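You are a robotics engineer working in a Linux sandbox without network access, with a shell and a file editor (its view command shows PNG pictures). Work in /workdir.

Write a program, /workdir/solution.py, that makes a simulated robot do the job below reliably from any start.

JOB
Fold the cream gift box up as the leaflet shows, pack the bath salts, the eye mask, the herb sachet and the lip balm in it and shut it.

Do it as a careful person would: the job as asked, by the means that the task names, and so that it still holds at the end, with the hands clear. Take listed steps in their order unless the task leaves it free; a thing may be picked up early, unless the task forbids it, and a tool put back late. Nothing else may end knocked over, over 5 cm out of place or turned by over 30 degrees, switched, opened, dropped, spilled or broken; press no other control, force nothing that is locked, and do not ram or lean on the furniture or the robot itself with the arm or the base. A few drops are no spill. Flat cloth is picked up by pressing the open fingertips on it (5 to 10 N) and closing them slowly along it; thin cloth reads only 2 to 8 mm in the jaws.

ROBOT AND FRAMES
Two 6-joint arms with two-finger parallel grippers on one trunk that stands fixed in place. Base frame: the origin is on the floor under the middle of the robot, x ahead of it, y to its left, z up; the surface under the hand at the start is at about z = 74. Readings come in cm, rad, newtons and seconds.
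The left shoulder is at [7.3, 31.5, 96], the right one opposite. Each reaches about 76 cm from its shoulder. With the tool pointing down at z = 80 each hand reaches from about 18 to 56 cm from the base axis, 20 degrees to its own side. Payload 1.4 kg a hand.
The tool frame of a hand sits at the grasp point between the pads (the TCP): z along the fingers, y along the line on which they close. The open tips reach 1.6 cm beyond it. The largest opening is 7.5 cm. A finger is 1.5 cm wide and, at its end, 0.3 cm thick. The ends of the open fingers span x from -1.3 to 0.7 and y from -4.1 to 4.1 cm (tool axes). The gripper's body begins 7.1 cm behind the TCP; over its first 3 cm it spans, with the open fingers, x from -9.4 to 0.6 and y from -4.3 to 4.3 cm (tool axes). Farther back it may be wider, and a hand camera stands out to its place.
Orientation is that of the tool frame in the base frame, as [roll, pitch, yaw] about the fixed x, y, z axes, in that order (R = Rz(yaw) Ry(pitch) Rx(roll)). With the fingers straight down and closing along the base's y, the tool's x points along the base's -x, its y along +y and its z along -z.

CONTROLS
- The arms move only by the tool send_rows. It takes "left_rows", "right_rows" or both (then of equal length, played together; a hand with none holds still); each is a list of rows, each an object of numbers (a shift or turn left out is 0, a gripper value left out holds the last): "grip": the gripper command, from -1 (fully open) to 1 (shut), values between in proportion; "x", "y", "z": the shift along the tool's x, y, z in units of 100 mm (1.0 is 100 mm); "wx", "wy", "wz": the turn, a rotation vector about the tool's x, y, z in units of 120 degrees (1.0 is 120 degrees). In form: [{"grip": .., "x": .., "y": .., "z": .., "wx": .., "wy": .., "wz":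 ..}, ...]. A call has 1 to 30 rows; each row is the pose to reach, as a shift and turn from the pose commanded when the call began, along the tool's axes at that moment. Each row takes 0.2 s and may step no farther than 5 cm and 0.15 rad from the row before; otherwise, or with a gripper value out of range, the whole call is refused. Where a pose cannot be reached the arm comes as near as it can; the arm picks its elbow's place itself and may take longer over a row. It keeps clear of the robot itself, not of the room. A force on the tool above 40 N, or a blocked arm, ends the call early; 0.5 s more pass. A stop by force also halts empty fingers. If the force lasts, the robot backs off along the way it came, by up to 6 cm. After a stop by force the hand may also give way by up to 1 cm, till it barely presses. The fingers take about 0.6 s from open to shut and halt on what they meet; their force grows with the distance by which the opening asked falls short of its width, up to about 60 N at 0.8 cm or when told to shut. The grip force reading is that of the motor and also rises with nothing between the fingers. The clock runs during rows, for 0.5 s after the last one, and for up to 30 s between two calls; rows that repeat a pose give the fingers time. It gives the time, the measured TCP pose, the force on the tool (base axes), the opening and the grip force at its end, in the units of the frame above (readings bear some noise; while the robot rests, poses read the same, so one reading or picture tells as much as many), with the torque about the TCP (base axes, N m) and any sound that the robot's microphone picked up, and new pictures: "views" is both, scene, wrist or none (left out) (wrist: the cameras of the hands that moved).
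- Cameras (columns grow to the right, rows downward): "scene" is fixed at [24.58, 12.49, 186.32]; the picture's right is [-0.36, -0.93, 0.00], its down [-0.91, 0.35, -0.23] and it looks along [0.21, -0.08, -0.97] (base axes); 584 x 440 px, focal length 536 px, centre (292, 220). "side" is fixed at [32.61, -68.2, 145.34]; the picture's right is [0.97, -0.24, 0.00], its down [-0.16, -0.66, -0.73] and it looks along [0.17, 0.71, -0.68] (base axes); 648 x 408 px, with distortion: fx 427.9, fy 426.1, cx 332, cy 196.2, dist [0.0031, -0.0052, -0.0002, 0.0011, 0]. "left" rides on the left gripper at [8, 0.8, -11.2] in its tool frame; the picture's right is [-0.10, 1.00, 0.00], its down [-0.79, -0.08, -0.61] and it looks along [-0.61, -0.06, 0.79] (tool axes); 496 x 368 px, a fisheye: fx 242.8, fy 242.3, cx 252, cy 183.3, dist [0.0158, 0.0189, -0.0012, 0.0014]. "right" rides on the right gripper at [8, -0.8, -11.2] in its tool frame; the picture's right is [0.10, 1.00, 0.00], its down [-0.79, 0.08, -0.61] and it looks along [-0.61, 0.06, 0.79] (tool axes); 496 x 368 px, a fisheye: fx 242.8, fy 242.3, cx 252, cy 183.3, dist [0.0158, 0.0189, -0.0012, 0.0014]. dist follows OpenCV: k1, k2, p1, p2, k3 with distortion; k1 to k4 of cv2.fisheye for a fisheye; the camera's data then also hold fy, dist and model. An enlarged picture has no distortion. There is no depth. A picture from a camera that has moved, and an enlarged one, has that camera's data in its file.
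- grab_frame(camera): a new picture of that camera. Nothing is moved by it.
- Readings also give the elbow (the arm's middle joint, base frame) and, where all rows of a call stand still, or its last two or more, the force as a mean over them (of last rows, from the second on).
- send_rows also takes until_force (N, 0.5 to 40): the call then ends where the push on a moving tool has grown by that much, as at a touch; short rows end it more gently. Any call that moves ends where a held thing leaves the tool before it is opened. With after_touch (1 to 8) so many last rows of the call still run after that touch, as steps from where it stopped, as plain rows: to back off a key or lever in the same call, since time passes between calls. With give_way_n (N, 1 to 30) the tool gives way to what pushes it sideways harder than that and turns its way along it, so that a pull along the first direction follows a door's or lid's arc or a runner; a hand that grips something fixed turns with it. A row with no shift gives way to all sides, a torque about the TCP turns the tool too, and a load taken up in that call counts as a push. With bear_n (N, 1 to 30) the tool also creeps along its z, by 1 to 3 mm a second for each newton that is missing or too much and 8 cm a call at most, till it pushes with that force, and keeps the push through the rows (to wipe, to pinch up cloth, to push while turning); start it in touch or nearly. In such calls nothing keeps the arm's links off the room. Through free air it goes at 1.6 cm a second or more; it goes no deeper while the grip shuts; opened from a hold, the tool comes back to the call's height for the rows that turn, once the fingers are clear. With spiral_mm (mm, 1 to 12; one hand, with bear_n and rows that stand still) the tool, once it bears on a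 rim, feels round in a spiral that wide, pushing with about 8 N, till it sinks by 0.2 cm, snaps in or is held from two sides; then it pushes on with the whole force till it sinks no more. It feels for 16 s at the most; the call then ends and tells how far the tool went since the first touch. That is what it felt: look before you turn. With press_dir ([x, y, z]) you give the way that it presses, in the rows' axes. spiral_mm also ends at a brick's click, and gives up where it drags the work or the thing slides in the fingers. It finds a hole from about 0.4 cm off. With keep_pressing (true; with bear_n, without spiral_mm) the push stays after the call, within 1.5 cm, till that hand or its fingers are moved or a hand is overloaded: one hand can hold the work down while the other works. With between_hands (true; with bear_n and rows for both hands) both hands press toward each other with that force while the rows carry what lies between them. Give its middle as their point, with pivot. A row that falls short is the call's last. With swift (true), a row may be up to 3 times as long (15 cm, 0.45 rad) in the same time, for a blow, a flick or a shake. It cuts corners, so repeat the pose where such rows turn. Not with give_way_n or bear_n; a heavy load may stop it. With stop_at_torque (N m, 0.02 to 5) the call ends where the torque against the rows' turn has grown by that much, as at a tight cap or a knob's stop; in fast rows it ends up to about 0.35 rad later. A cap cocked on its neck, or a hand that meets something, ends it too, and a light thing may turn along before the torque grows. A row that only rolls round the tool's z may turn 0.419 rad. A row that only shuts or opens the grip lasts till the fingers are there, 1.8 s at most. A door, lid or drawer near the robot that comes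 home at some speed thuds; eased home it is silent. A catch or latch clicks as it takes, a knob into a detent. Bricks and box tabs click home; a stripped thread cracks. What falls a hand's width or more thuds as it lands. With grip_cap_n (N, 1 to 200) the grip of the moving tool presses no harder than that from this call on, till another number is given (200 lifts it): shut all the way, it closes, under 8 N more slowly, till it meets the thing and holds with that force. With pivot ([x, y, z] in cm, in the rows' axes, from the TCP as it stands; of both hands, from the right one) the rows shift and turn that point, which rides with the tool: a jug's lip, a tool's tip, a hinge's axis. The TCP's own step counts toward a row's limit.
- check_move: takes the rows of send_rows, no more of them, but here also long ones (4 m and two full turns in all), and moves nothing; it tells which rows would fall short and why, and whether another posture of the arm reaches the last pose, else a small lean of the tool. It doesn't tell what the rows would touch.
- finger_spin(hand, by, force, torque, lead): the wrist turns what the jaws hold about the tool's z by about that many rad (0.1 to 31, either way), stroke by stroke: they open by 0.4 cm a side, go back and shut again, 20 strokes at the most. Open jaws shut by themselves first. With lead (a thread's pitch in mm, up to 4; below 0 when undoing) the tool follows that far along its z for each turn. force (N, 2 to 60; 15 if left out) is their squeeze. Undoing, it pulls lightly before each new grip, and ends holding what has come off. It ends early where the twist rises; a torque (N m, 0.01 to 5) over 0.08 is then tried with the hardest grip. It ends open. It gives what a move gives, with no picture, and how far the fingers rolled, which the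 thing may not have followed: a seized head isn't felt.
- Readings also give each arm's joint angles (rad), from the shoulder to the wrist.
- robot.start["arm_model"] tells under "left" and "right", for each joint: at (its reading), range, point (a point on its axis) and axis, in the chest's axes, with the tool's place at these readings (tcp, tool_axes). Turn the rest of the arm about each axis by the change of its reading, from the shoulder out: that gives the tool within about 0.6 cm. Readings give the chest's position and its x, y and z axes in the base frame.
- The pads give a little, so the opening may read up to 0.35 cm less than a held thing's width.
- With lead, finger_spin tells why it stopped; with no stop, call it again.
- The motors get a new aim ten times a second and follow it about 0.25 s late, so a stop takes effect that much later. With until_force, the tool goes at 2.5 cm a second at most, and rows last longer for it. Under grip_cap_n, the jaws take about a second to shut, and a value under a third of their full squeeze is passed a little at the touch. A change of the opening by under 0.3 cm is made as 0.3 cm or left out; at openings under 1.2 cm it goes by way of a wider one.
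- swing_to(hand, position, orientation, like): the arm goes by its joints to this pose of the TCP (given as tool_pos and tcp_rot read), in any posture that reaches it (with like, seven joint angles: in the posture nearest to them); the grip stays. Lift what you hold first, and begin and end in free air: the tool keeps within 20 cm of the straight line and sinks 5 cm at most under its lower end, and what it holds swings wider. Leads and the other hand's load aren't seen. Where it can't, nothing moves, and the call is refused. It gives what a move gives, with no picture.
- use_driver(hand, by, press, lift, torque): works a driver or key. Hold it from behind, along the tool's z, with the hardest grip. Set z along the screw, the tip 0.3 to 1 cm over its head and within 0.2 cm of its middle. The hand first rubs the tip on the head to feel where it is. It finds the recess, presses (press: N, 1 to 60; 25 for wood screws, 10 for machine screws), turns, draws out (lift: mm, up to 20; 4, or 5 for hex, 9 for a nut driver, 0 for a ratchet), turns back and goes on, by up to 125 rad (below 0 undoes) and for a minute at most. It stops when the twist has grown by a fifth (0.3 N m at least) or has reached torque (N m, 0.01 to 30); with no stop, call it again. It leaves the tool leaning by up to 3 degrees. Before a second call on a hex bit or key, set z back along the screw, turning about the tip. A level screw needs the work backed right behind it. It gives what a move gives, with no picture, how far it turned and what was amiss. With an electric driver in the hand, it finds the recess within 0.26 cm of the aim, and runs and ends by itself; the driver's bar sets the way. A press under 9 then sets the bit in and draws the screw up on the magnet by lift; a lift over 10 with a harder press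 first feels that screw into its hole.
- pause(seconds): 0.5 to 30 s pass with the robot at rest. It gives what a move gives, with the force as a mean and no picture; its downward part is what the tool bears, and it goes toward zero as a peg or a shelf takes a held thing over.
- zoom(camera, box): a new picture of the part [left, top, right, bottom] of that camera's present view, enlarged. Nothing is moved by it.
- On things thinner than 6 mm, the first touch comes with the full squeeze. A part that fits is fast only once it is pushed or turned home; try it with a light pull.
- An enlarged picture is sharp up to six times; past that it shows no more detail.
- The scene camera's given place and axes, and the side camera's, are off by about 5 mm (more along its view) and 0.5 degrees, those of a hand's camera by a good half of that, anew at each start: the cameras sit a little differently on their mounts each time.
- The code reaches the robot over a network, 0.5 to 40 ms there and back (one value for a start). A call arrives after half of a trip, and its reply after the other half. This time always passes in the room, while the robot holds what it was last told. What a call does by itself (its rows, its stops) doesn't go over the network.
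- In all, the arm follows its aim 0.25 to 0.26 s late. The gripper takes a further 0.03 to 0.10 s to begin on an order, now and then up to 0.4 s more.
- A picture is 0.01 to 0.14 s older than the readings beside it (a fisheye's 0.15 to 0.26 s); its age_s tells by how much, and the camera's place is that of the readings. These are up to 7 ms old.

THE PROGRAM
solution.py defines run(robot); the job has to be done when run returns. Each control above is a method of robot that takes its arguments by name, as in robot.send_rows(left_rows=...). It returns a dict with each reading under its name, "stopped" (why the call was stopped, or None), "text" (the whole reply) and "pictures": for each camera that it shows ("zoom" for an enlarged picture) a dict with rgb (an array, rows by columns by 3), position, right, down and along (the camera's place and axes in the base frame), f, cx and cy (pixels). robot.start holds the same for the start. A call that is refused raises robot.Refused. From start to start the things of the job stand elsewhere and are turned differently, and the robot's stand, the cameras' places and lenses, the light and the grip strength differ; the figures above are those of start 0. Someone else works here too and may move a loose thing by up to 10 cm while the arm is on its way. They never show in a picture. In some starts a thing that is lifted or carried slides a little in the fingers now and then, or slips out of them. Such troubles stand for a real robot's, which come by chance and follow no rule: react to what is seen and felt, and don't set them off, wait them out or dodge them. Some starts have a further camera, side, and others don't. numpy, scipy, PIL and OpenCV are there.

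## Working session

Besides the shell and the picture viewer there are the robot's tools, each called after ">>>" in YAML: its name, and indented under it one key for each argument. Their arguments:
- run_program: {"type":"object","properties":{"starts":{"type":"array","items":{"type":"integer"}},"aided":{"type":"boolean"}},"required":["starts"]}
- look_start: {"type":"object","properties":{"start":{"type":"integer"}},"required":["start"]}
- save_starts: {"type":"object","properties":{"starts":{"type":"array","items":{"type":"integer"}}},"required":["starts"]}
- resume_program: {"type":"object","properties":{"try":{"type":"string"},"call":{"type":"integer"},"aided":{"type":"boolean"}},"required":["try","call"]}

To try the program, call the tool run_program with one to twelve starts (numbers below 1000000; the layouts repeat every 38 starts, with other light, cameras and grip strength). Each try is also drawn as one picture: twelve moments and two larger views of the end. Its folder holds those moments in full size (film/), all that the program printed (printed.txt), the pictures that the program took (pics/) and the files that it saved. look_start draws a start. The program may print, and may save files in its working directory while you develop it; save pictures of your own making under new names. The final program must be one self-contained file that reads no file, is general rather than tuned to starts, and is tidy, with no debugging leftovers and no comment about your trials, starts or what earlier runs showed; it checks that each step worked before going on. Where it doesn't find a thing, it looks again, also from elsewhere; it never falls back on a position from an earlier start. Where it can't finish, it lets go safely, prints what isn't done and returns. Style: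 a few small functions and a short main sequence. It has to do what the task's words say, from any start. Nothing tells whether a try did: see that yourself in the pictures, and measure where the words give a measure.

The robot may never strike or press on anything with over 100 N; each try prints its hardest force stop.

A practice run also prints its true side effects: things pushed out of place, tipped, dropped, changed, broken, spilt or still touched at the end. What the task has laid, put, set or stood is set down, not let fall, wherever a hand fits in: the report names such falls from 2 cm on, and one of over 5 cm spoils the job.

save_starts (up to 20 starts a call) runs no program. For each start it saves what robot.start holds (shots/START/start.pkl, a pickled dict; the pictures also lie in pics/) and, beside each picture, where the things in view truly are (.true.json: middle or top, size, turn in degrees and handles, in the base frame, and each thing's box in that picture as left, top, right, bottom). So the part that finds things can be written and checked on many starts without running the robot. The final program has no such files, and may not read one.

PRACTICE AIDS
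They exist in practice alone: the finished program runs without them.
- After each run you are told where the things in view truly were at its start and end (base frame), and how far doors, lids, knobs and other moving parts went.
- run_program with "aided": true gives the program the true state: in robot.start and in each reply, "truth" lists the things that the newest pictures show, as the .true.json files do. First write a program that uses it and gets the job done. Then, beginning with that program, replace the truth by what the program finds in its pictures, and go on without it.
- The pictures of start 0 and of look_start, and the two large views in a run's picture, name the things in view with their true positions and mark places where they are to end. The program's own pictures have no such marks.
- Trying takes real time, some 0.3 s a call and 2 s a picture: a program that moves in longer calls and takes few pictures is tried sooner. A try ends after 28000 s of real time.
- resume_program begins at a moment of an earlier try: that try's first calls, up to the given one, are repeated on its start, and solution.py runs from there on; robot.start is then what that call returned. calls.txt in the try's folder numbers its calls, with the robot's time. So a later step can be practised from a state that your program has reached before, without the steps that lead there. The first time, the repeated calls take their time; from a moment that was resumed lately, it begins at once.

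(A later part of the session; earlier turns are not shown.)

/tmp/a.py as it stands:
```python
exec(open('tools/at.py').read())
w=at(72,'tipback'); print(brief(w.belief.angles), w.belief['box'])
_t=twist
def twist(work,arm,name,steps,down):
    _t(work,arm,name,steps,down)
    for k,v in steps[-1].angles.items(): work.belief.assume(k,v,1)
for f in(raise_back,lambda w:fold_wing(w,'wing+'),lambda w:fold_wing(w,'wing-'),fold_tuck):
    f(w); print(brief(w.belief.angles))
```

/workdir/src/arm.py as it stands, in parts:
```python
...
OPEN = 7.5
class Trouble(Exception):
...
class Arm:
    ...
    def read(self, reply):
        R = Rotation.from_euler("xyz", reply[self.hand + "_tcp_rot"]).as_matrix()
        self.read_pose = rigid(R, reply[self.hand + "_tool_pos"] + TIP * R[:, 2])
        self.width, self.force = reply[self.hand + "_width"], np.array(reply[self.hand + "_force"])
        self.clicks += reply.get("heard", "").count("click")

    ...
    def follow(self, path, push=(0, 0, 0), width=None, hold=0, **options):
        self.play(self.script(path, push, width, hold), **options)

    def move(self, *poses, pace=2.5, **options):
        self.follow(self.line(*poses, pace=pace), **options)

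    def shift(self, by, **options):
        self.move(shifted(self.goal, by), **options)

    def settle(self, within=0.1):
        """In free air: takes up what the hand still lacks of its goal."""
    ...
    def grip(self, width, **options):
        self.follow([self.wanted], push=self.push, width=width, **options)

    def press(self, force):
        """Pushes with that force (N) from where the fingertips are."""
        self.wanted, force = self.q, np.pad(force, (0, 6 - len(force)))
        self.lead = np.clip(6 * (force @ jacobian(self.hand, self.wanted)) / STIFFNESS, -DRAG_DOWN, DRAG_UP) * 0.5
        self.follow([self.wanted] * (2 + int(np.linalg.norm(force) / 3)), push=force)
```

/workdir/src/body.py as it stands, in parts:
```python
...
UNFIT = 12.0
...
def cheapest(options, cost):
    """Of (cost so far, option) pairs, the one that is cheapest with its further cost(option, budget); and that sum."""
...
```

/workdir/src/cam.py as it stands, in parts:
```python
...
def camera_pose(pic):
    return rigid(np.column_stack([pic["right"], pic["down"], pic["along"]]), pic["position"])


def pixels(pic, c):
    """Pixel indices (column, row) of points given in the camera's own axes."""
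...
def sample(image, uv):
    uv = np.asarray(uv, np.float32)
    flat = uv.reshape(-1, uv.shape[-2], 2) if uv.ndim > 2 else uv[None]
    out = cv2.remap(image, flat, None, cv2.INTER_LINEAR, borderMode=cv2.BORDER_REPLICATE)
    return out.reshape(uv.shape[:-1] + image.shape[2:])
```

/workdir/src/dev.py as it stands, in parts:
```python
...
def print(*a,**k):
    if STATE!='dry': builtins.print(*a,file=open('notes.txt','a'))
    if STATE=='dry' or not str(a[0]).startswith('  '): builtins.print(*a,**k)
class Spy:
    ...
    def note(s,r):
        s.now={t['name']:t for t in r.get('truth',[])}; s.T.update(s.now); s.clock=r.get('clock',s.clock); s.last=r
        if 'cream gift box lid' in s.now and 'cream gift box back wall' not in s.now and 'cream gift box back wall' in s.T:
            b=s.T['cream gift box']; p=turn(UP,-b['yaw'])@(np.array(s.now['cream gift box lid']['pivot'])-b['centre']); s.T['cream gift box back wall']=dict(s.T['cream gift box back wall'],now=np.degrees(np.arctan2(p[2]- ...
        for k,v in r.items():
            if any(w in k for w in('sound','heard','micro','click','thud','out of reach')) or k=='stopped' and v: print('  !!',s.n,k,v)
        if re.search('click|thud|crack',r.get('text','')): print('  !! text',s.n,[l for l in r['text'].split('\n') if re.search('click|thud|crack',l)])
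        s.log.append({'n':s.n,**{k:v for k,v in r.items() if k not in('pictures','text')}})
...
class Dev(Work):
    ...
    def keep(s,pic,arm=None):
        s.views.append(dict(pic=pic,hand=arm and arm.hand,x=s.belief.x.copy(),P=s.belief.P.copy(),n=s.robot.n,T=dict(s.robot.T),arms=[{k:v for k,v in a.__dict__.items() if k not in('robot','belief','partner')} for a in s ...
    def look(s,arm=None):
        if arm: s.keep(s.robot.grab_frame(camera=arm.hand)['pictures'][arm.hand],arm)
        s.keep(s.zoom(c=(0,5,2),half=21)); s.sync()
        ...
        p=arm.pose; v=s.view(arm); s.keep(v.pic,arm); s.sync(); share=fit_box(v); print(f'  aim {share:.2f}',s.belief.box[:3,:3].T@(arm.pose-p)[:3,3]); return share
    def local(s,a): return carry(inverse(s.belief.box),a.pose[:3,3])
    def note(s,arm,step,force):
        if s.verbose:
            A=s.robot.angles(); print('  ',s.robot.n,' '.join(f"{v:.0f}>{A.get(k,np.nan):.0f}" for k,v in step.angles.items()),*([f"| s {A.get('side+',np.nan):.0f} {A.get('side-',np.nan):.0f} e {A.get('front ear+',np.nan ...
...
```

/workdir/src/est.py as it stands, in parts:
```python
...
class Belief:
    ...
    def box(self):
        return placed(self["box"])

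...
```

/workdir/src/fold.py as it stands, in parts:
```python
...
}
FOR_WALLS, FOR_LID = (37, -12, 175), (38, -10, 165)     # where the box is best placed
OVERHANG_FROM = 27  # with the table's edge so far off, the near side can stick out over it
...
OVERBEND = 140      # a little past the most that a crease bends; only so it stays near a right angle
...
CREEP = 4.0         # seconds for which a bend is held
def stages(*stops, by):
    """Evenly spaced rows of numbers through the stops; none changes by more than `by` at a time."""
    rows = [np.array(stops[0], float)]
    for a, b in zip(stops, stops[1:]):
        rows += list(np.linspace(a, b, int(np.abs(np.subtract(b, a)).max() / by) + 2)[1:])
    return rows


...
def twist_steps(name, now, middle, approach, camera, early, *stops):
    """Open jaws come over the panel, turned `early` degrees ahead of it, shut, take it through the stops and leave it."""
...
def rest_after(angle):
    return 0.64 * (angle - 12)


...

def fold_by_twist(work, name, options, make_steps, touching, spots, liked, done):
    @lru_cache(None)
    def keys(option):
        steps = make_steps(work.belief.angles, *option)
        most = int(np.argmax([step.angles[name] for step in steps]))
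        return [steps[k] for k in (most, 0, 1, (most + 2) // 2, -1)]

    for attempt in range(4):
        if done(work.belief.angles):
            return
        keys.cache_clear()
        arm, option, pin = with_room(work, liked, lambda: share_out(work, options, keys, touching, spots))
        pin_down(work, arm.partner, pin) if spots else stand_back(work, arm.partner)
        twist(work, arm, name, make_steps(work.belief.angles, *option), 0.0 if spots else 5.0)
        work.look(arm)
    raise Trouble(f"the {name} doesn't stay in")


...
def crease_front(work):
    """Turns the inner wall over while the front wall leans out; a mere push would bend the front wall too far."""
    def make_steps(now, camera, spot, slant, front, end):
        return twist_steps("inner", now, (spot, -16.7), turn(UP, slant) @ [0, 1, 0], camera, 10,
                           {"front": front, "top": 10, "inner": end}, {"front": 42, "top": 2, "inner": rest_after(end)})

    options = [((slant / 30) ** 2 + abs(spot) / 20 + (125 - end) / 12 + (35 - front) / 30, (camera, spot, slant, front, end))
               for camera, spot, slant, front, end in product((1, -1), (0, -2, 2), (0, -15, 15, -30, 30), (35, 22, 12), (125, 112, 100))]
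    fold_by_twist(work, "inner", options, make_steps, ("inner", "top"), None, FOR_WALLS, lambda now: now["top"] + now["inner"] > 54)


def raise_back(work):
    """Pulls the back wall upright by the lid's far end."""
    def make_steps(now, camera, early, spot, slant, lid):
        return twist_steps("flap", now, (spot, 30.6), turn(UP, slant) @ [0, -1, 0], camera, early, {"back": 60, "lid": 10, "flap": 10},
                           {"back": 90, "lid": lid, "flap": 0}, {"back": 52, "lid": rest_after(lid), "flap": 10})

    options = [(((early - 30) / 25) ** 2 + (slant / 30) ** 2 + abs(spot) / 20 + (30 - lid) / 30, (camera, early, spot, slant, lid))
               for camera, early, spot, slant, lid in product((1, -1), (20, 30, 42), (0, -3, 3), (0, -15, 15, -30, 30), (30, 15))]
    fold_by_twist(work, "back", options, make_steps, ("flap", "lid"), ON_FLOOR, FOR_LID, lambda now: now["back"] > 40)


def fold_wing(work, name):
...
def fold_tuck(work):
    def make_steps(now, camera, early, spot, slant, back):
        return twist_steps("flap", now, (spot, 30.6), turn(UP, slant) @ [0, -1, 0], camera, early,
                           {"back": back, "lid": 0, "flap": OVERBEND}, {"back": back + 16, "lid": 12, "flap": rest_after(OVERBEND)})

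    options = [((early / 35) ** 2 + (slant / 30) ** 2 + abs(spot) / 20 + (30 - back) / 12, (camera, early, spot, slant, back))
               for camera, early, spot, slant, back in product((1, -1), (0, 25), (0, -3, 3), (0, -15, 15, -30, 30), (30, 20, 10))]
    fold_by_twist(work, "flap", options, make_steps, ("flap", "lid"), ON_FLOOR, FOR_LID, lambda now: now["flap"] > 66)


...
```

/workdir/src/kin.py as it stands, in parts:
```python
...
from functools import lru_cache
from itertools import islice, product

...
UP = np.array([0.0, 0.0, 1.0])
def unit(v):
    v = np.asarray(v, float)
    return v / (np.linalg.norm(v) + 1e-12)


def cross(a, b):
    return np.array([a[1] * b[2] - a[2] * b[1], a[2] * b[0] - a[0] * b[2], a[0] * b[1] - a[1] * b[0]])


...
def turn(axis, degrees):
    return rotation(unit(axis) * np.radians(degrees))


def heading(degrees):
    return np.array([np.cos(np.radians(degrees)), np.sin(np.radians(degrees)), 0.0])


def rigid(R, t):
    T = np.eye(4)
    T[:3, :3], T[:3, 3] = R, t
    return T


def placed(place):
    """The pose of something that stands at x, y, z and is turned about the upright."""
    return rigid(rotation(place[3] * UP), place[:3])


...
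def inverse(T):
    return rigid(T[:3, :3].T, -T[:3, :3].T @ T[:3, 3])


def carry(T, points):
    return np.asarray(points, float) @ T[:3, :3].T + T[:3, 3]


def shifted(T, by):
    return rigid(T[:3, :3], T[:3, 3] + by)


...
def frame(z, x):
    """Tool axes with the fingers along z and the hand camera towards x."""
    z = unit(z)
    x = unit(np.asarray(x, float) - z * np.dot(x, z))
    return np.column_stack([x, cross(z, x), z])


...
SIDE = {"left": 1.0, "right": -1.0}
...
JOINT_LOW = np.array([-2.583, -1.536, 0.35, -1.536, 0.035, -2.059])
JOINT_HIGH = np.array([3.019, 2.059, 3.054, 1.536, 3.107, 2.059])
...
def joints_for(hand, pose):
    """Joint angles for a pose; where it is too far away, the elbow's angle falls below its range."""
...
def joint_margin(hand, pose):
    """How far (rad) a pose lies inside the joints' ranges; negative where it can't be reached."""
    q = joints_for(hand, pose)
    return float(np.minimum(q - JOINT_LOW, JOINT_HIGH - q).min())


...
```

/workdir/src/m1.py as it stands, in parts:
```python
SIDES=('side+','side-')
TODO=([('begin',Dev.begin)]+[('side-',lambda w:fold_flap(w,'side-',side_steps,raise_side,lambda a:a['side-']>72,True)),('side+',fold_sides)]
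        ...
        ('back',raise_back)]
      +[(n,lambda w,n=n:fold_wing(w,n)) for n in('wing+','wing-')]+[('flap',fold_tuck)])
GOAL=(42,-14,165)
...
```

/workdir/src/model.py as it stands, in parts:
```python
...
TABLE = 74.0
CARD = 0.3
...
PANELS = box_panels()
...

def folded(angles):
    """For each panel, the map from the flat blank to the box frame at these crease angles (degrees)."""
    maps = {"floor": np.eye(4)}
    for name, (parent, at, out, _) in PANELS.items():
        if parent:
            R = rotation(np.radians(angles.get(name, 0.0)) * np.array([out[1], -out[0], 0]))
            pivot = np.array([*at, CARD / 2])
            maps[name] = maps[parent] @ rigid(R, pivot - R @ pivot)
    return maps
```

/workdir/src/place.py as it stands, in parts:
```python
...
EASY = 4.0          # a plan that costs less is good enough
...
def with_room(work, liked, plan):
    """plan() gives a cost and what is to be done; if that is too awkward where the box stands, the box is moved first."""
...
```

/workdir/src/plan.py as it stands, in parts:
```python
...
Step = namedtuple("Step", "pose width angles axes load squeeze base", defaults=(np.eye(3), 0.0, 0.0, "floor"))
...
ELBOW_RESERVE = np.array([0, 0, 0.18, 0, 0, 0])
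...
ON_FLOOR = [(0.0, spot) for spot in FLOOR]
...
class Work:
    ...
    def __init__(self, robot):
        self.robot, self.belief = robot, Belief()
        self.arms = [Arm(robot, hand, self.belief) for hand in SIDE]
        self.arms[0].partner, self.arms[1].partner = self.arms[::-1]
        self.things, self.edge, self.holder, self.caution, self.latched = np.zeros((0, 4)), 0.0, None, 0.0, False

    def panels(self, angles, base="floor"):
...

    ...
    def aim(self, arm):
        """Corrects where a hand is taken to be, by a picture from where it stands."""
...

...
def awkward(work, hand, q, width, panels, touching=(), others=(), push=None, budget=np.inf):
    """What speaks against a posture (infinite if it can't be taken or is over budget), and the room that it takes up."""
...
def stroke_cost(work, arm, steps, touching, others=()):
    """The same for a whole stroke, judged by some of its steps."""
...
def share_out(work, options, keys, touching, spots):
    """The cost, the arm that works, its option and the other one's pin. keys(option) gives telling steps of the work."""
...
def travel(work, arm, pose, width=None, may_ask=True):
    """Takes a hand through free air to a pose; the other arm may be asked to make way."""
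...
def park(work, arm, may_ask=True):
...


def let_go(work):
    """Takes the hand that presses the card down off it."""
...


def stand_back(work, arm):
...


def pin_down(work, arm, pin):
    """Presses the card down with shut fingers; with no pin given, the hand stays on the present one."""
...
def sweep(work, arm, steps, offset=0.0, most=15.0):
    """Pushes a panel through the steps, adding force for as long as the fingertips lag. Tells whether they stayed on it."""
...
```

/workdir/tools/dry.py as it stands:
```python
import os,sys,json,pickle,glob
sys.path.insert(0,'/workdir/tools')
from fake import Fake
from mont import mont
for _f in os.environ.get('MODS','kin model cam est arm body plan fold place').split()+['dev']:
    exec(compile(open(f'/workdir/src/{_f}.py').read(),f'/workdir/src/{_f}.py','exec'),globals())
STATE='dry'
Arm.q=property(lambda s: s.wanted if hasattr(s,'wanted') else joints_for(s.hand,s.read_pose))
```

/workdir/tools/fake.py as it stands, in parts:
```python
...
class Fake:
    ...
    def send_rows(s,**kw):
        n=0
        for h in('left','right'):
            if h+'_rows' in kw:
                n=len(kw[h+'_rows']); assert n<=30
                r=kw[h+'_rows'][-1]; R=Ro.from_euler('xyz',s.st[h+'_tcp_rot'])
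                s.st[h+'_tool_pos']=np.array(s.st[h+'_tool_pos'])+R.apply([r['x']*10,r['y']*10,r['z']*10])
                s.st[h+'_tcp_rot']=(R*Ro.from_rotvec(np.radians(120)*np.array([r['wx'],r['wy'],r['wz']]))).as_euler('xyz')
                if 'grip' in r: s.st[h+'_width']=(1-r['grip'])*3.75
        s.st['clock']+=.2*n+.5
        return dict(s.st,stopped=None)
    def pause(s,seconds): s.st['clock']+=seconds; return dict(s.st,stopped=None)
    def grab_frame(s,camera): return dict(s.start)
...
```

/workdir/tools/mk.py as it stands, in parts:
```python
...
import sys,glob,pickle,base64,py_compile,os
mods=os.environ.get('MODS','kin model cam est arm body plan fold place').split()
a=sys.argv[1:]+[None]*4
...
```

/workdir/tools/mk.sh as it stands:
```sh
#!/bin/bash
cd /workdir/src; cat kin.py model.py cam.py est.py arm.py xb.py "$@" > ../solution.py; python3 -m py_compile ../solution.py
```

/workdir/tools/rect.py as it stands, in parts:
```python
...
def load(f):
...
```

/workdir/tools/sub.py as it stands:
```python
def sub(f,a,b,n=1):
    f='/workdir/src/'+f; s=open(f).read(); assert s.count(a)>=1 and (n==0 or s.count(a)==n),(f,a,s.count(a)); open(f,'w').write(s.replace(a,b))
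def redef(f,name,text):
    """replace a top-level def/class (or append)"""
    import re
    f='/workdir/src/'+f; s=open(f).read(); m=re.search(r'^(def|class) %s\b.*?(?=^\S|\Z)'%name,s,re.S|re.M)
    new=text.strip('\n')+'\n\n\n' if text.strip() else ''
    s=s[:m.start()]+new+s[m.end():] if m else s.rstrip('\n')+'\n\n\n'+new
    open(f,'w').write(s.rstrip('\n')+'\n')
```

View /workdir/runs/073_start37/film.png

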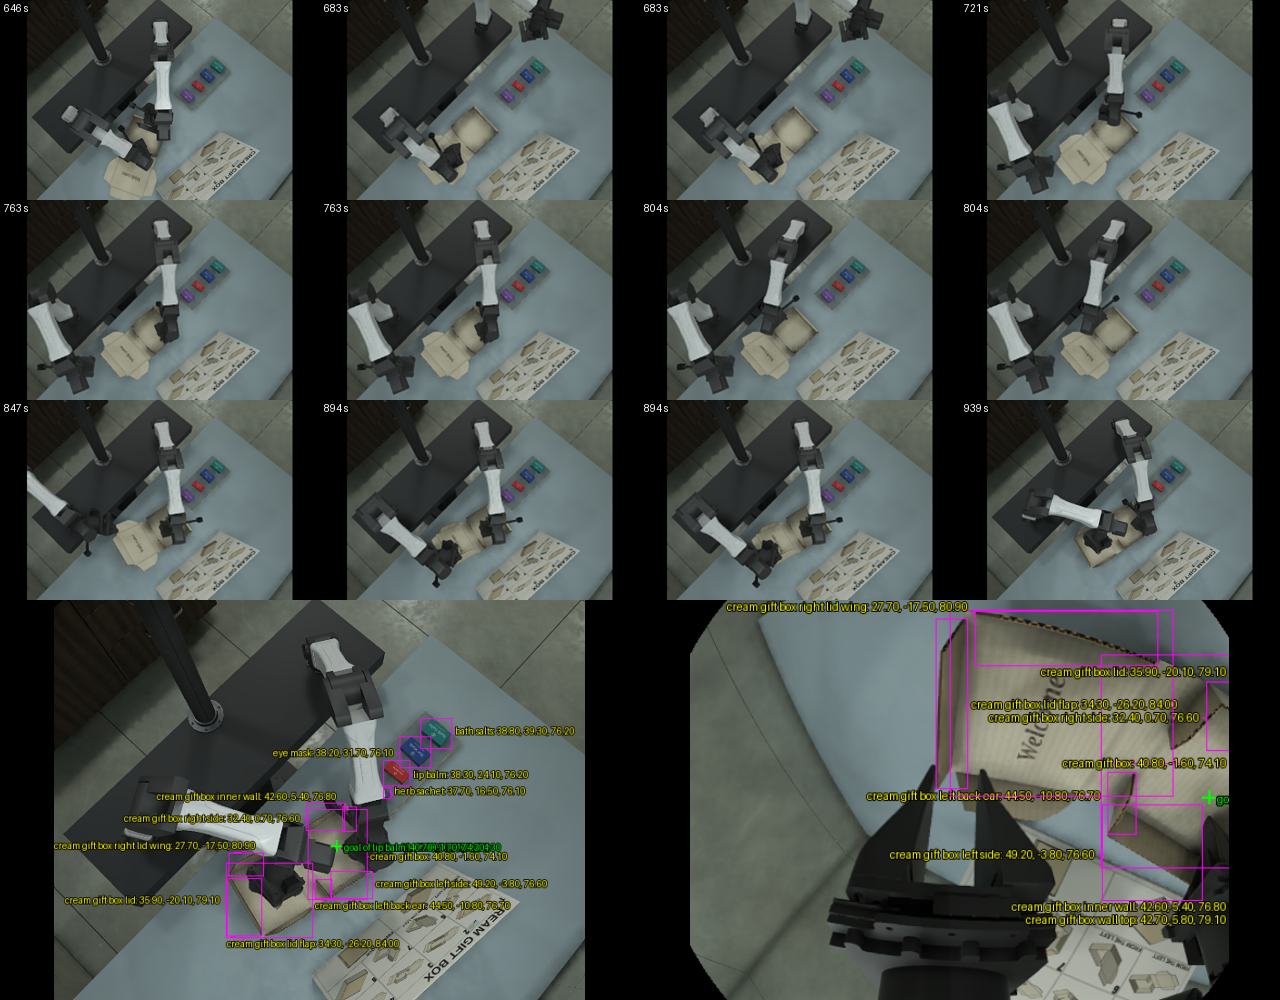

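```bash
cd /workdir && export OMP_NUM_THREADS=1 OPENBLAS_NUM_THREADS=1 && cat > /tmp/a2.py <<'E'
exec(open('tools/dry.py').read())
for s in range(38):
    T={t['name']:t for t in json.load(open(f'shots/{s}/pics/000_scene.true.json'))['things']}
    out=[]
    for n in('bath salts','eye mask','lip balm','herb sachet'):
        t=T[n]; best=(9e9,)
        for hand,c,pitch,roll,yaw,off in product(SIDE,(1,-1),(0,15,30,42,-15),(0,10,-10,20,-20,30,-30,40,-40),(0,),(0,1.2,-1.2)):
            cost=(pitch/30)**2+(roll/10)**2+abs(off)/2
            if cost>=best[0]: continue
            a=heading(t['yaw']+yaw)*c; R=turn(a,roll)@turn(cross(UP,a),pitch)@frame(-UP,a)
            P=rigid(R,np.array(t['centre'])+off*a+R@[0.5,0,0.5]); q=joints_for(hand,P)
            if np.min([q-JOINT_LOW-ELBOW_RESERVE,JOINT_HIGH-q])>0.1: best=(cost,hand[0],pitch,roll,off)
        out.append(f"({t['centre'][0]:.0f},{t['centre'][1]:.0f},{t['yaw']%180:.0f}) "+','.join(map(str,best[1:])))
    print(s,' | '.join(out))
E
python3 /tmp/a2.py
```

```text
0 (43,35,48) l,0,0,0 | (48,29,43) l,0,0,0 | (54,24,49) l,0,0,0 | (59,19,42) l,15,0,0
1 (39,26,84) l,0,0,0 | (47,24,79) l,0,0,0 | (54,24,85) l,0,0,0 | (62,22,78) l,0,-10,0
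2 (57,29,161) l,15,0,0 | (54,22,156) l,15,0,0 | (52,15,162) l,0,0,0 | (49,8,155) l,0,0,0
3 (40,4,153) l,0,0,0 | (44,10,148) l,0,0,0 | (47,17,154) l,0,0,0 | (52,24,147) l,0,0,0
4 (52,25,126) l,0,0,0 | (59,29,121) l,15,0,0 | (65,33,127) l,42,0,0 | (71,37,120) l,-15,30,0
5 (56,17,76) l,0,0,0 | (49,20,71) l,0,0,0 | (42,21,77) l,0,0,0 | (35,24,70) l,0,0,0
6 (54,16,100) l,0,0,0 | (46,15,95) l,0,0,0 | (39,14,101) l,0,0,0 | (31,13,94) l,0,0,0
7 (51,17,118) l,0,0,0 | (58,20,113) l,15,0,0 | (65,23,119) l,42,0,0 | (72,26,112) l,-15,30,0
8 (62,38,126) l,-15,0,-1.2 | (56,34,121) l,0,0,0 | (49,30,127) l,0,0,0 | (43,26,120) l,0,0,0
9 (50,33,4) l,0,0,0 | (50,26,179) l,0,0,0 | (50,18,5) l,0,0,0 | (50,10,178) l,0,0,0
10 (58,3,45) l,-15,-10,0 | (54,9,40) l,0,0,0 | (48,14,46) l,0,0,0 | (43,20,39) l,0,0,0
11 (34,39,6) l,0,0,0 | (34,32,1) l,0,0,0 | (35,24,7) l,0,0,0 | (35,16,0) l,0,0,0
12 (37,13,104) l,0,0,0 | (45,14,99) l,0,0,0 | (52,16,105) l,0,0,0 | (60,17,98) l,-15,0,0
13 (74,24,116) l,42,-30,0 | (67,22,111) l,42,-10,0 | (60,18,117) l,30,0,0 | (53,16,110) l,0,0,0
14 (64,8,78) l,30,-20,0 | (57,11,73) l,0,-10,0 | (49,12,79) l,0,0,0 | (42,15,72) l,0,0,0
15 (44,24,117) l,0,0,0 | (51,26,112) l,0,0,0 | (58,30,118) l,-15,0,0 | (65,33,111) l,42,-10,0
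16 (66,11,49) l,-15,-20,0 | (61,16,44) l,30,0,0 | (55,21,50) l,0,0,0 | (50,27,43) l,0,0,0
17 (36,19,82) l,0,0,0 | (43,17,77) l,0,0,0 | (51,16,83) l,0,0,0 | (58,14,76) l,0,10,0
18 (61,28,174) l,15,0,1.2 | (60,20,169) l,15,0,0 | (59,13,175) l,15,0,1.2 | (57,5,168) l,30,0,0
19 (48,38,7) l,0,0,0 | (48,30,2) l,0,0,0 | (49,23,8) l,0,0,0 | (49,15,1) l,0,0,0
20 (52,39,38) l,0,0,0 | (56,32,33) l,15,0,0 | (61,26,39) l,15,0,1.2 | (65,20,32) l,30,0,1.2
21 (53,0,19) r,15,0,1.2 | (51,8,14) l,15,0,0 | (49,15,20) l,0,0,0 | (47,22,13) l,0,0,0
22 (51,23,41) l,0,0,0 | (46,29,36) l,0,0,0 | (42,35,42) l,0,0,0 | (37,41,35) l,0,0,0
23 (68,2,13) l,42,20,0 | (67,10,8) l,42,0,0 | (65,17,14) l,30,0,1.2 | (64,24,7) l,30,0,0
24 (50,8,93) l,0,0,0 | (58,8,88) l,0,10,0 | (65,9,94) l,-15,20,0 | (73,8,87) 
25 (46,13,64) l,0,0,0 | (40,17,59) l,0,0,0 | (33,20,65) l,0,0,0 | (27,24,58) l,0,0,0
26 (60,8,44) l,-15,-10,0 | (56,14,39) l,15,0,0 | (50,19,45) l,0,0,0 | (46,25,38) l,0,0,0
27 (32,29,16) l,0,0,0 | (34,22,11) l,0,0,0 | (36,14,17) l,0,0,0 | (37,7,10) l,0,0,0
28 (42,20,160) l,0,0,0 | (45,27,155) l,0,0,0 | (48,34,161) l,0,0,0 | (51,41,154) l,0,0,0
29 (34,14,92) l,0,0,0 | (42,14,87) l,0,0,0 | (49,14,93) l,0,0,0 | (57,13,86) l,-15,0,0
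30 (54,20,46) l,0,0,0 | (49,25,41) l,0,0,0 | (43,31,47) l,0,0,0 | (38,36,40) l,0,0,0
31 (50,17,99) l,0,0,0 | (58,18,94) l,0,0,0 | (65,19,100) l,42,-10,1.2 | (73,19,93) l,0,40,0
32 (44,38,34) l,0,0,0 | (47,32,29) l,0,0,0 | (52,25,35) l,0,0,0 | (55,18,28) l,15,0,0
33 (63,20,69) l,0,-20,0 | (56,23,64) l,0,0,0 | (49,26,70) l,0,0,0 | (42,29,63) l,0,0,0
34 (54,27,138) l,0,0,0 | (48,22,133) l,0,0,0 | (43,16,139) l,0,0,0 | (38,11,132) l,0,0,0
35 (34,31,48) l,0,0,0 | (39,25,43) l,0,0,0 | (45,20,49) l,0,0,0 | (50,14,42) l,0,0,0
36 (62,18,35) l,30,0,0 | (59,25,30) l,15,0,0 | (54,31,36) l,0,0,0 | (51,38,29) l,0,0,0
37 (39,39,1) l,0,0,0 | (38,32,176) l,0,0,0 | (38,24,2) l,0,0,0 | (38,16,175) l,0,0,0
```

```bash
cd /workdir && export OMP_NUM_THREADS=1 OPENBLAS_NUM_THREADS=1 && cat tools/mont.py && cat > /tmp/a3.py <<'E'
exec(open('tools/lib.py').read())
ims=[]
for s in range(38):
    T={t['name']:t for t in json.load(open(f'shots/{s}/pics/000_scene.true.json'))['things']}; p=load(f'shots/{s}/pics/000_scene.png')
    g=np.array([T[n]['centre'] for n in('bath salts','eye mask','lip balm','herb sachet')]); a=unit((g[3]-g[0])*[1,1,0]); c=g.mean(0)
    X,Y=np.meshgrid(np.arange(-20,20,1/6),np.arange(-10,10,1/6)); P=c+X[...,None]*a+Y[...,None]*cross(a,UP)
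    ims.append(sample(p['rgb'],pixels(p,carry(inverse(camera_pose(p)),P))))
ims+=[ims[0]*0]*2
cv2.imwrite('/tmp/items.png',np.vstack([np.hstack(ims[k:k+5]) for k in range(0,40,5)])[...,::-1])
E
python3 /tmp/a3.py
```

```text
import sys, cv2, numpy as np
def mont(files, out, cols=3, scale=1.0, labels=None):
    ims=[cv2.imread(f) if isinstance(f,str) else f for f in files]
    h=max(i.shape[0] for i in ims); w=max(i.shape[1] for i in ims)
    rows=(len(ims)+cols-1)//cols
    M=np.zeros((rows*h,cols*w,3),np.uint8)
    for k,i in enumerate(ims):
        r,c=divmod(k,cols)
        M[r*h:r*h+i.shape[0],c*w:c*w+i.shape[1]]=i
        t=labels[k] if labels else (files[k][-28:] if isinstance(files[k],str) else str(k))
        cv2.putText(M,t,(c*w+3,r*h+14),cv2.FONT_HERSHEY_SIMPLEX,0.45,(0,255,255),1)
    if scale!=1: M=cv2.resize(M,None,fx=scale,fy=scale,interpolation=cv2.INTER_AREA if scale<1 else cv2.INTER_CUBIC)
    cv2.imwrite(out,M)
if __name__=='__main__':
    mont(sys.argv[4:],sys.argv[1],int(sys.argv[2]),float(sys.argv[3]))
```

View /tmp/items.png

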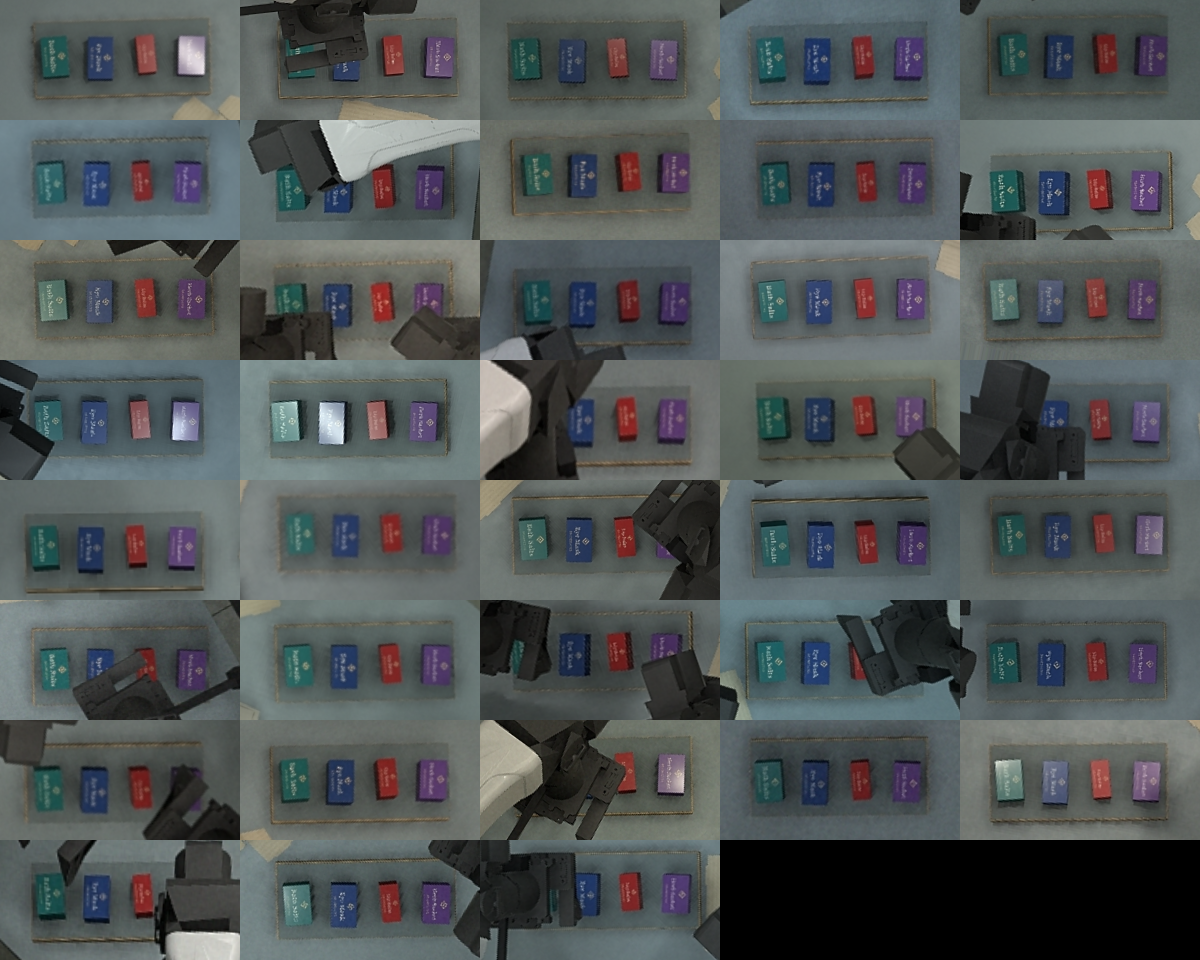

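```bash
cd /workdir && export OMP_NUM_THREADS=1 OPENBLAS_NUM_THREADS=1 && cat > src/pack.py <<'E'


# ---------------------------------------------------------------- packing

BERTHS = list(product((-3.7, 3.7), (-2.7, 3.6)))
GIFT_GRIP = 8.0
CARRY_HEIGHT = TABLE + 9.0
GRASPS = [((pitch / 35) ** 2 + (roll / 8) ** 2, (camera, pitch, roll))
          for camera, pitch, roll in product((1, -1), (0, 15, 30, 42, -15), (0, 9, -9))]


def grasp(camera, pitch, roll):
    """The hand's pose in a gift's own frame, with the jaws across its width."""
    R = turn(UP, 90 - 90 * camera) @ turn([1, 0, 0], roll) @ turn([0, 1, 0], pitch) @ frame(-UP, [1, 0, 0])
    return rigid(R, R @ [0.5, 0, 0.5])


def berth_pose(name, berth, way, dip=0):
    return rigid(turn(UP, way) @ turn([0, 1, 0], dip), [*berth, CARD + GIFTS[name].size[2] / 2 + abs(dip) / 20])


def reach_cost(work, arm, pose, width):
    """For fingers that go down among the gifts."""
    if joint_margin(arm.hand, pose) < 0.06:
        return np.inf
    return awkward(work, arm.hand, joints_for(arm.hand, shifted(pose, 3.5 * UP)), width, work.panels({}))[0]


def plan_packing(work, name, berth):
    """The cost, the arm, its grasp and the gift's pose in the box."""
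    width, options = GIFTS[name].size[1], []
    for arm, (cost, option) in product(work.arms, GRASPS):
        cost += reach_cost(work, arm, placed(work.gifts[name]) @ grasp(*option), OPEN)
        options += [(cost + (dip / 10) ** 2, (arm, grasp(*option), berth_pose(name, berth, way, dip)))
                    for way, dip in product((0, 180), (0, -12, 12)) if cost < UNFIT]

    def cost(option, budget):
        pose = option[2] @ option[1]
        return stroke_cost(work, option[0], [Step(pose, width + 1, {}), Step(shifted(pose, 7 * UP), width + 1, {})], ("floor",))[0]

    best, lowest = cheapest(options, cost)
    return (lowest, *(best or (None,) * 3))


def next_gift(work):
    """The first gift that is within reach, and its plan; the berths are shared out so that the others get in, too."""
    names = [name for name in GIFTS if name not in work.packed and within_reach(work, name)]
    free = [berth for berth in BERTHS if berth not in work.packed.values()]
    plans = {pair: plan_packing(work, *pair) for pair in product(names, free)}
    berths = min(permutations(free), key=lambda berths: sum(min(plans[pair][0], 20 + 10 * (pair[0] == names[0])) for pair in zip(names, berths)))
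    return (*plans[names[0], berths[0]], names[0], berths[0])


def within_reach(work, name, place=None):
    pose = placed(work.gifts[name] if place is None else place)
    return any(cost + reach_cost(work, arm, pose @ grasp(*option), OPEN) < EASY for arm, (cost, option) in product(work.arms, GRASPS))


def at_height(pose, z):
    return shifted(pose, (z - pose[2, 3]) * UP)


def pick(work, arm, name, held):
    """Takes a gift up; tells whether it is in the hand."""
    width = GIFTS[name].size[1]
    for _ in range(3):
        travel(work, arm, shifted(placed(work.gifts[name]) @ held, 4.5 * UP), min(width + 2.6, OPEN))
        if work.see_gift(name, arm) < 1.5:
            break
    else:
        return False
    pose = placed(work.gifts[name]) @ held
    arm.move(shifted(pose, 2.5 * UP), pace=1.0)
    arm.settle(0.2)
    arm.move(pose, pace=0.6)
    arm.settle(0.25)
    arm.grip(0, hold=4, grip_cap_n=GIFT_GRIP)
    arm.move(at_height(arm.goal, CARRY_HEIGHT), pace=1.5)
    return abs(arm.width - width) < 0.7


def set_down(work, arm, name, held, target):
    travel(work, arm, at_height(work.belief.box @ target @ held, CARRY_HEIGHT))
    if arm.width < GIFTS[name].size[1] - 0.7:
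        return False
    work.aim(arm)
    pose = work.belief.box @ target @ work.see_in_hand(name, arm, held)
    arm.move(shifted(pose, 6 * UP), shifted(pose, 3 * UP), pace=1.0)
    arm.settle(0.15)
    arm.move(pose, pace=0.5, push=-1.5 * UP, hold=1)
    work.note(arm, Step(pose, 0, {}), arm.force)
    arm.grip(arm.width + 1.1, hold=1)
    arm.move(at_height(arm.goal, CARRY_HEIGHT), pace=1.5)
    return True


def pack(work):
    let_go(work)
    for attempt in range(12):
        if len(work.packed) == len(GIFTS):
            return
        arm, held, target, name, berth = with_room(work, FOR_PACKING, lambda: next_gift(work))
        print("  ", name, berth, arm.hand, held[:3, 2], target[:3, 0])
        park(work, arm.partner)
        if pick(work, arm, name, held) and set_down(work, arm, name, held, target):
            work.packed[name] = berth
    raise Trouble("the gifts don't get into the box")


# ---------------------------------------------------------------- shutting

TUCK_GRIP = 10.0


def lid_step(option, back, lid, flap, dip, width, load=0.0):
    """One fingertip on the lid's outer face; the jaws' line dips below the lid, so that the other one faces the tuck flap."""
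    spot, camera, pitch = option
    angles = {"back": back, "lid": lid, "flap": flap}
    panel, roll = folded(angles)["lid"], turn([1, 0, 0], back + lid + dip - 180)
    R = roll @ turn([0, 1, 0], pitch) @ frame(-UP, [camera, 0, 0])
    return Step(rigid(R, carry(panel, [spot, 24.1, 0]) - roll[:, 1] * width / 2), width, angles, panel[:3, :3], load)


def lowering_steps(now, option):
    start = (now["back"], now["lid"], now["flap"], 72, OPEN, 0)
    stops = [stop for stop in ((72, 42, now["flap"], 60, 7.0, 1), (88, 70, now["flap"], 35, 6.0, 3)) if stop[0] + stop[1] > sum(start[:2]) + 10]
    behind = lid_step(option, start[0], start[1] - 7, *start[2:])
    return [behind._replace(pose=behind.pose @ rigid(np.eye(3), -5 * UP)), behind] + [lid_step(option, *row) for row in stages(start, *stops, by=5)]


def tucking_steps(option, width):
    return [lid_step(option, 90, *row) for row in ((69, 112, 35, width, 3), (81, 112, 35, width, 4), (85, 95, 22, 4.6, 5), (90, 90, 0, 4.6, 8))]


def shut(work):
    def keys(option):
        steps = lowering_steps(work.belief.angles, option)
        return tucking_steps(option, 3.3)[1::2] + steps[::4]

    options = [((pitch / 25) ** 2 + abs(spot) / 10, (spot, camera, pitch)) for spot, camera, pitch in product((0, -2, 2), (1, -1), (0, 12, -12, 24, -24))]
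    arm, option, _ = with_room(work, FOR_LID, lambda: share_out(work, options, keys, PANELS, None))
    stand_back(work, arm.partner)
    travel(work, arm, work.belief.box @ lowering_steps(work.belief.angles, option)[0].pose, OPEN)
    work.aim(arm)
    steps = lowering_steps(work.belief.angles, option)
    arm.move(*[work.belief.box @ step.pose for step in steps[:2]], pace=1.2)
    sweep(work, arm, steps[2:])
    work.look(arm)
    arm.grip(0, hold=4, grip_cap_n=TUCK_GRIP)
    work.note(arm, steps[-1], np.array([arm.width]))
    work.look(arm)
    sweep(work, arm, tucking_steps(option, arm.width)[1:])
    work.look(arm)
    arm.press(-12 * UP)
    work.robot.pause(seconds=CREEP)
    work.note(arm, steps[-1], np.array([arm.width]))
    arm.follow([arm.wanted] * 3)
    arm.shift(6 * UP)
    work.look(arm)
E
cat > /tmp/e.py <<'E'
exec(open('tools/sub.py').read())
redef('fold.py','twist','''
def peaks(steps, names):
    """The steps at which these creases are bent most."""
    return sorted({int(np.argmax([step.angles[name] for step in steps])) for name in names})


def twist(work, arm, names, steps, down=0.0):
    """Plays such steps, and waits where a crease is bent most."""
    travel(work, arm, work.belief.box @ steps[0].pose, steps[0].width)
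    work.aim(arm)
    poses, reached = [work.belief.box @ step.pose for step in steps], 2
    arm.move(poses[0])
    arm.settle(0.2)
    arm.move(poses[1], pace=1.2)
    arm.move(poses[2], pace=0.5, width=(steps[1].width, 0), hold=3)
    work.note(arm, steps[2], np.zeros(3))
    for peak in peaks(steps, names):
        arm.move(*poses[reached + 1:peak + 1], pace=2.0, push=-down * UP)
        work.robot.pause(seconds=CREEP)
        work.note(arm, steps[peak], np.zeros(3))
        reached = peak
    if steps[0].base == "floor":
        arm.move(*poses[reached + 1:-1], pace=2.0)
    else:
        arm.move(*poses[reached + 1:-2], pace=2.0)
        let_go(work)
        arm.move(poses[-2], pace=1.0)
    arm.grip(steps[-1].width, hold=1)
    arm.move(poses[-1], pace=1.5)
''')
redef('fold.py','fold_by_twist','''
def fold_by_twist(work, names, options, make_steps, touching, spots, liked, done):
    @lru_cache(None)
    def keys(option):
        steps = make_steps(work.belief.angles, *option)
        return [steps[k] for k in (*peaks(steps, names), 0, 1, peaks(steps, names)[0] // 2 + 1, -1)]

    for attempt in range(4):
        if done(work.belief.angles):
            return
        keys.cache_clear()
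        arm, option, pin = with_room(work, liked, lambda: share_out(work, options, keys, touching, spots))
        pin_down(work, arm.partner, pin) if spots else stand_back(work, arm.partner)
        twist(work, arm, names, make_steps(work.belief.angles, *option), 0.0 if spots else 5.0)
        work.look(arm)
    raise Trouble(f"the {names[0]} doesn't stay folded")
''')
sub('fold.py','fold_by_twist(work, name,','fold_by_twist(work, [name],',3)
sub('fold.py','fold_by_twist(work, "inner",','fold_by_twist(work, ["inner"],')
sub('fold.py','fold_by_twist(work, "flap",','fold_by_twist(work, ["flap"],')
redef('fold.py','raise_back','''
def raise_back(work):
    """Pulls the back wall upright by the lid's far end, and starts the lid's own crease."""
    def make_steps(now, camera, early, spot, slant, lid):
        return twist_steps("flap", now, (spot, 30.6), turn(UP, slant) @ [0, -1, 0], camera, early, {"back": 60, "lid": 8, "flap": 10},
                           {"back": 89, "lid": 12, "flap": 0}, {"back": 48, "lid": lid, "flap": 0}, {"back": 45, "lid": rest_after(lid), "flap": 10})

    options = [(((early - 30) / 25) ** 2 + (slant / 30) ** 2 + abs(spot) / 20 + (62 - lid) / 10, (camera, early, spot, slant, lid))
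               for camera, early, spot, slant, lid in product((1, -1), (20, 30, 42), (0, -3, 3), (0, -15, 15, -30, 30), (62, 52))]
    fold_by_twist(work, ["back", "lid"], options, make_steps, ("flap", "lid"), ON_FLOOR, FOR_LID, lambda now: now["back"] + now["lid"] > 50)
''')
sub('fold.py','''{"back": back, "lid": 0, "flap": OVERBEND}, {"back": back + 16, "lid": 12,''','''{"back": back, "lid": back - 18, "flap": OVERBEND}, {"back": back + 14, "lid": back,''')
sub('fold.py','''(30 - back) / 12, (camera, early, spot, slant, back))''','''(25 - back) / 5, (camera, early, spot, slant, back))''')
sub('fold.py','(30, 20, 10))]','(25, 20, 15))]')
sub('fold.py','FOR_WALLS, FOR_LID = (37, -12, 175), (38, -10, 165) ','FOR_WALLS, FOR_LID, FOR_PACKING = (37, -12, 175), (38, -10, 165), (35, -4, 160) ')
sub('model.py','def folded(','''Gift = namedtuple("Gift", "size hue")
GIFTS = {"bath salts": Gift((6.6, 4.4, 2.0), 175), "eye mask": Gift((7.0, 4.2, 1.8), 220),
         "herb sachet": Gift((6.4, 4.4, 1.8), 275), "lip balm": Gift((6.2, 3.0, 2.0), 0)}


def folded(''')
sub('plan.py','''        self.things, self.edge''','''        self.gifts, self.packed = {}, {}
        self.things, self.edge''')
sub('dev.py','''    def local(s,a):''','''    def true_gift(s,name): t=s.robot.T[name]; return np.array([*t['centre'],np.radians(t['yaw'])])
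    def see_gift(s,name,arm):
        if s.dry: return 0
        s.keep(s.robot.grab_frame(camera=arm.hand)['pictures'][arm.hand],arm); old=s.gifts[name]; s.gifts[name]=s.true_gift(name); return np.linalg.norm((old-s.gifts[name])[:2])
    def see_in_hand(s,name,arm,held):
        if not s.dry: print('  in hand',(inverse(placed(s.true_gift(name)))@arm.pose)[:3,3],'planned',held[:3,3],arm.width)
        return held
    def find_gifts(s): s.gifts={n:s.true_gift(n) for n in GIFTS}
    def report(s):
        s.look()
        for n in GIFTS: print(' ',n,carry(inverse(s.belief.box),s.true_gift(n)[:3]),round(np.degrees(s.true_gift(n)[3]-s.belief['box'][3])),s.robot.T[n]['tilt'])
    def local(s,a):''')
sub('m1.py',"[('flap',fold_tuck)]","[('flap',fold_tuck),('pack',lambda w:(w.find_gifts(),pack(w),w.report())),('shut',shut)]")
E
python3 /tmp/e.py; sed -i "s/plan fold place'/plan fold place pack'/" tools/mk.py tools/dry.py; sed -i 's/import islice, product/import islice, permutations, product/' src/kin.py
cat >> /tmp/a.py <<'E'
w.find_gifts(); t=time.time(); pack(w); print(time.time()-t); shut(w)
E
time timeout 500 python3 /tmp/a.py
```

```text
f=90 top=77 inner=102 b=12 s+=89 fE+=90 bE+=83 wing+=1 s-=88 fE-=90 bE-=81 [37.3  -8.   74.    3.05]
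  plan 1.1 at [ 37.3   -8.   175.01] right (1, 30, -3, -15, 62) pin [ 3.  -2.5] [ 0.15 -0.34  0.93] [-0.4 -0.9 -0.3] 3.1s
f=90 top=77 inner=102 b=45 lid=32 flap=10 s+=89 fE+=90 bE+=83 wing+=1 s-=88 fE-=90 bE-=81
  plan 1.4 at [ 37.3   -8.   175.01] right (30, 12, 140) pin [ 0.  -2.5] [ 0.15 -0.14  0.98] [ 1.   0.  -0.1] 0.5s
f=90 top=77 inner=102 b=45 lid=32 flap=10 s+=89 fE+=90 bE+=83 wing+=86 s-=88 fE-=90 bE-=81
  plan 0.4 at [ 37.3   -8.   175.01] right (0, 0, 128) pin stay 0.2s
f=90 top=77 inner=102 b=45 lid=32 flap=10 s+=89 fE+=90 bE+=83 wing+=86 s-=88 fE-=90 bE-=81 wing-=78
  plan 3.1 at [ 37.3   -8.   175.01] right (1, 0, 0, -15, 20) pin [ 3.  -2.5] [ 0.2  -0.47  0.86] [-0.4 -0.8 -0.4] 13.2s
f=90 top=77 inner=102 b=34 lid=20 flap=82 s+=89 fE+=90 bE+=83 wing+=86 s-=88 fE-=90 bE-=81 wing-=78
   bath salts (3.7, -2.7) left [ 0.   -0.16 -0.99] [1. 0. 0.]
   bath salts (3.7, -2.7) left [ 0.   -0.16 -0.99] [1. 0. 0.]
   bath salts (3.7, -2.7) left [ 0.   -0.16 -0.99] [1. 0. 0.]
   bath salts (3.7, -2.7) left [ 0.   -0.16 -0.99] [1. 0. 0.]
   bath salts (3.7, -2.7) left [ 0.   -0.16 -0.99] [1. 0. 0.]
   bath salts (3.7, -2.7) left [ 0.   -0.16 -0.99] [1. 0. 0.]
   bath salts (3.7, -2.7) left [ 0.   -0.16 -0.99] [1. 0. 0.]
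   bath salts (3.7, -2.7) left [ 0.   -0.16 -0.99] [1. 0. 0.]
   bath salts (3.7, -2.7) left [ 0.   -0.16 -0.99] [1. 0. 0.]
   bath salts (3.7, -2.7) left [ 0.   -0.16 -0.99] [1. 0. 0.]
   bath salts (3.7, -2.7) left [ 0.   -0.16 -0.99] [1. 0. 0.]
   bath salts (3.7, -2.7) left [ 0.   -0.16 -0.99] [1. 0. 0.]Traceback (most recent call last):
  File "/tmp/a.py", line 9, in <module>
    w.find_gifts(); t=time.time(); pack(w); print(time.time()-t); shut(w)
                                   ~~~~^^^
  File "/workdir/src/pack.py", line 107, in pack
    raise Trouble("the gifts don't get into the box")
Trouble: the gifts don't get into the box

real	0m24.920s
user	0m24.729s
sys	0m0.096s
```

```bash
cd /workdir && export OMP_NUM_THREADS=1 OPENBLAS_NUM_THREADS=1 && cat > /tmp/e.py <<'E'
exec(open('tools/sub.py').read())
redef('pack.py','berth_pose','''
def berth_pose(name, berth, way, pitch, roll):
    """A gift in the box; it may be set down on one edge first."""
    R = turn(UP, way) @ turn([1, 0, 0], roll) @ turn([0, 1, 0], pitch)
    return rigid(R, [*berth, CARD + np.abs(R[2]) @ GIFTS[name].size / 2])
''')
sub('pack.py','''        options += [(cost + (dip / 10) ** 2, (arm, grasp(*option), berth_pose(name, berth, way, dip)))
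                    for way, dip in product((0, 180), (0, -12, 12)) if cost < UNFIT]''','''        options += [(cost + (pitch / 10) ** 2 + (roll / 15) ** 2, (arm, grasp(*option), berth_pose(name, berth, way, pitch, roll)))
                    for way, pitch, roll in product((0, 180), (0, -10, 10), (0, -12, 12)) if cost < UNFIT]''')
sub('dev.py',"        if s.dry: return 0\n","        if s.dry: s.robot.r.thing=GIFTS[name].size[1]; return 0\n")
sub('../tools/fake.py',"if 'grip' in r: s.st[h+'_width']=(1-r['grip'])*3.75","if 'grip' in r: s.st[h+'_width']=getattr(s,'thing',3.3) if 'grip_cap_n' in kw else (1-r['grip'])*3.75")
E
python3 /tmp/e.py; time timeout 500 python3 /tmp/a.py | tail -8;  python3 tools/mk.py m1.py shut 72 tipback
```

```text
  plan 3.1 at [ 37.3   -8.   175.01] right (1, 0, 0, -15, 20) pin [ 3.  -2.5] [ 0.2  -0.47  0.86] [-0.4 -0.8 -0.4] 14.4s
f=90 top=77 inner=102 b=34 lid=20 flap=82 s+=89 fE+=90 bE+=83 wing+=86 s-=88 fE-=90 bE-=81 wing-=78
   bath salts (3.7, 3.6) left [ 0.  0. -1.] [1. 0. 0.]
   eye mask (3.7, -2.7) left [-0.26  0.   -0.97] [1. 0. 0.]
   herb sachet (-3.7, 3.6) left [-0.26  0.   -0.97] [1. 0. 0.]
   lip balm (-3.7, -2.7) left [-0.26  0.   -0.97] [1. 0. 0.]
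2.260554313659668
  plan 0.3 at [ 37.3   -8.   175.01] right (0, 1, 12) pin stay 0.2s
072_start37 call 399
real	0m21.882s
user	0m21.760s
sys	0m0.100s
```

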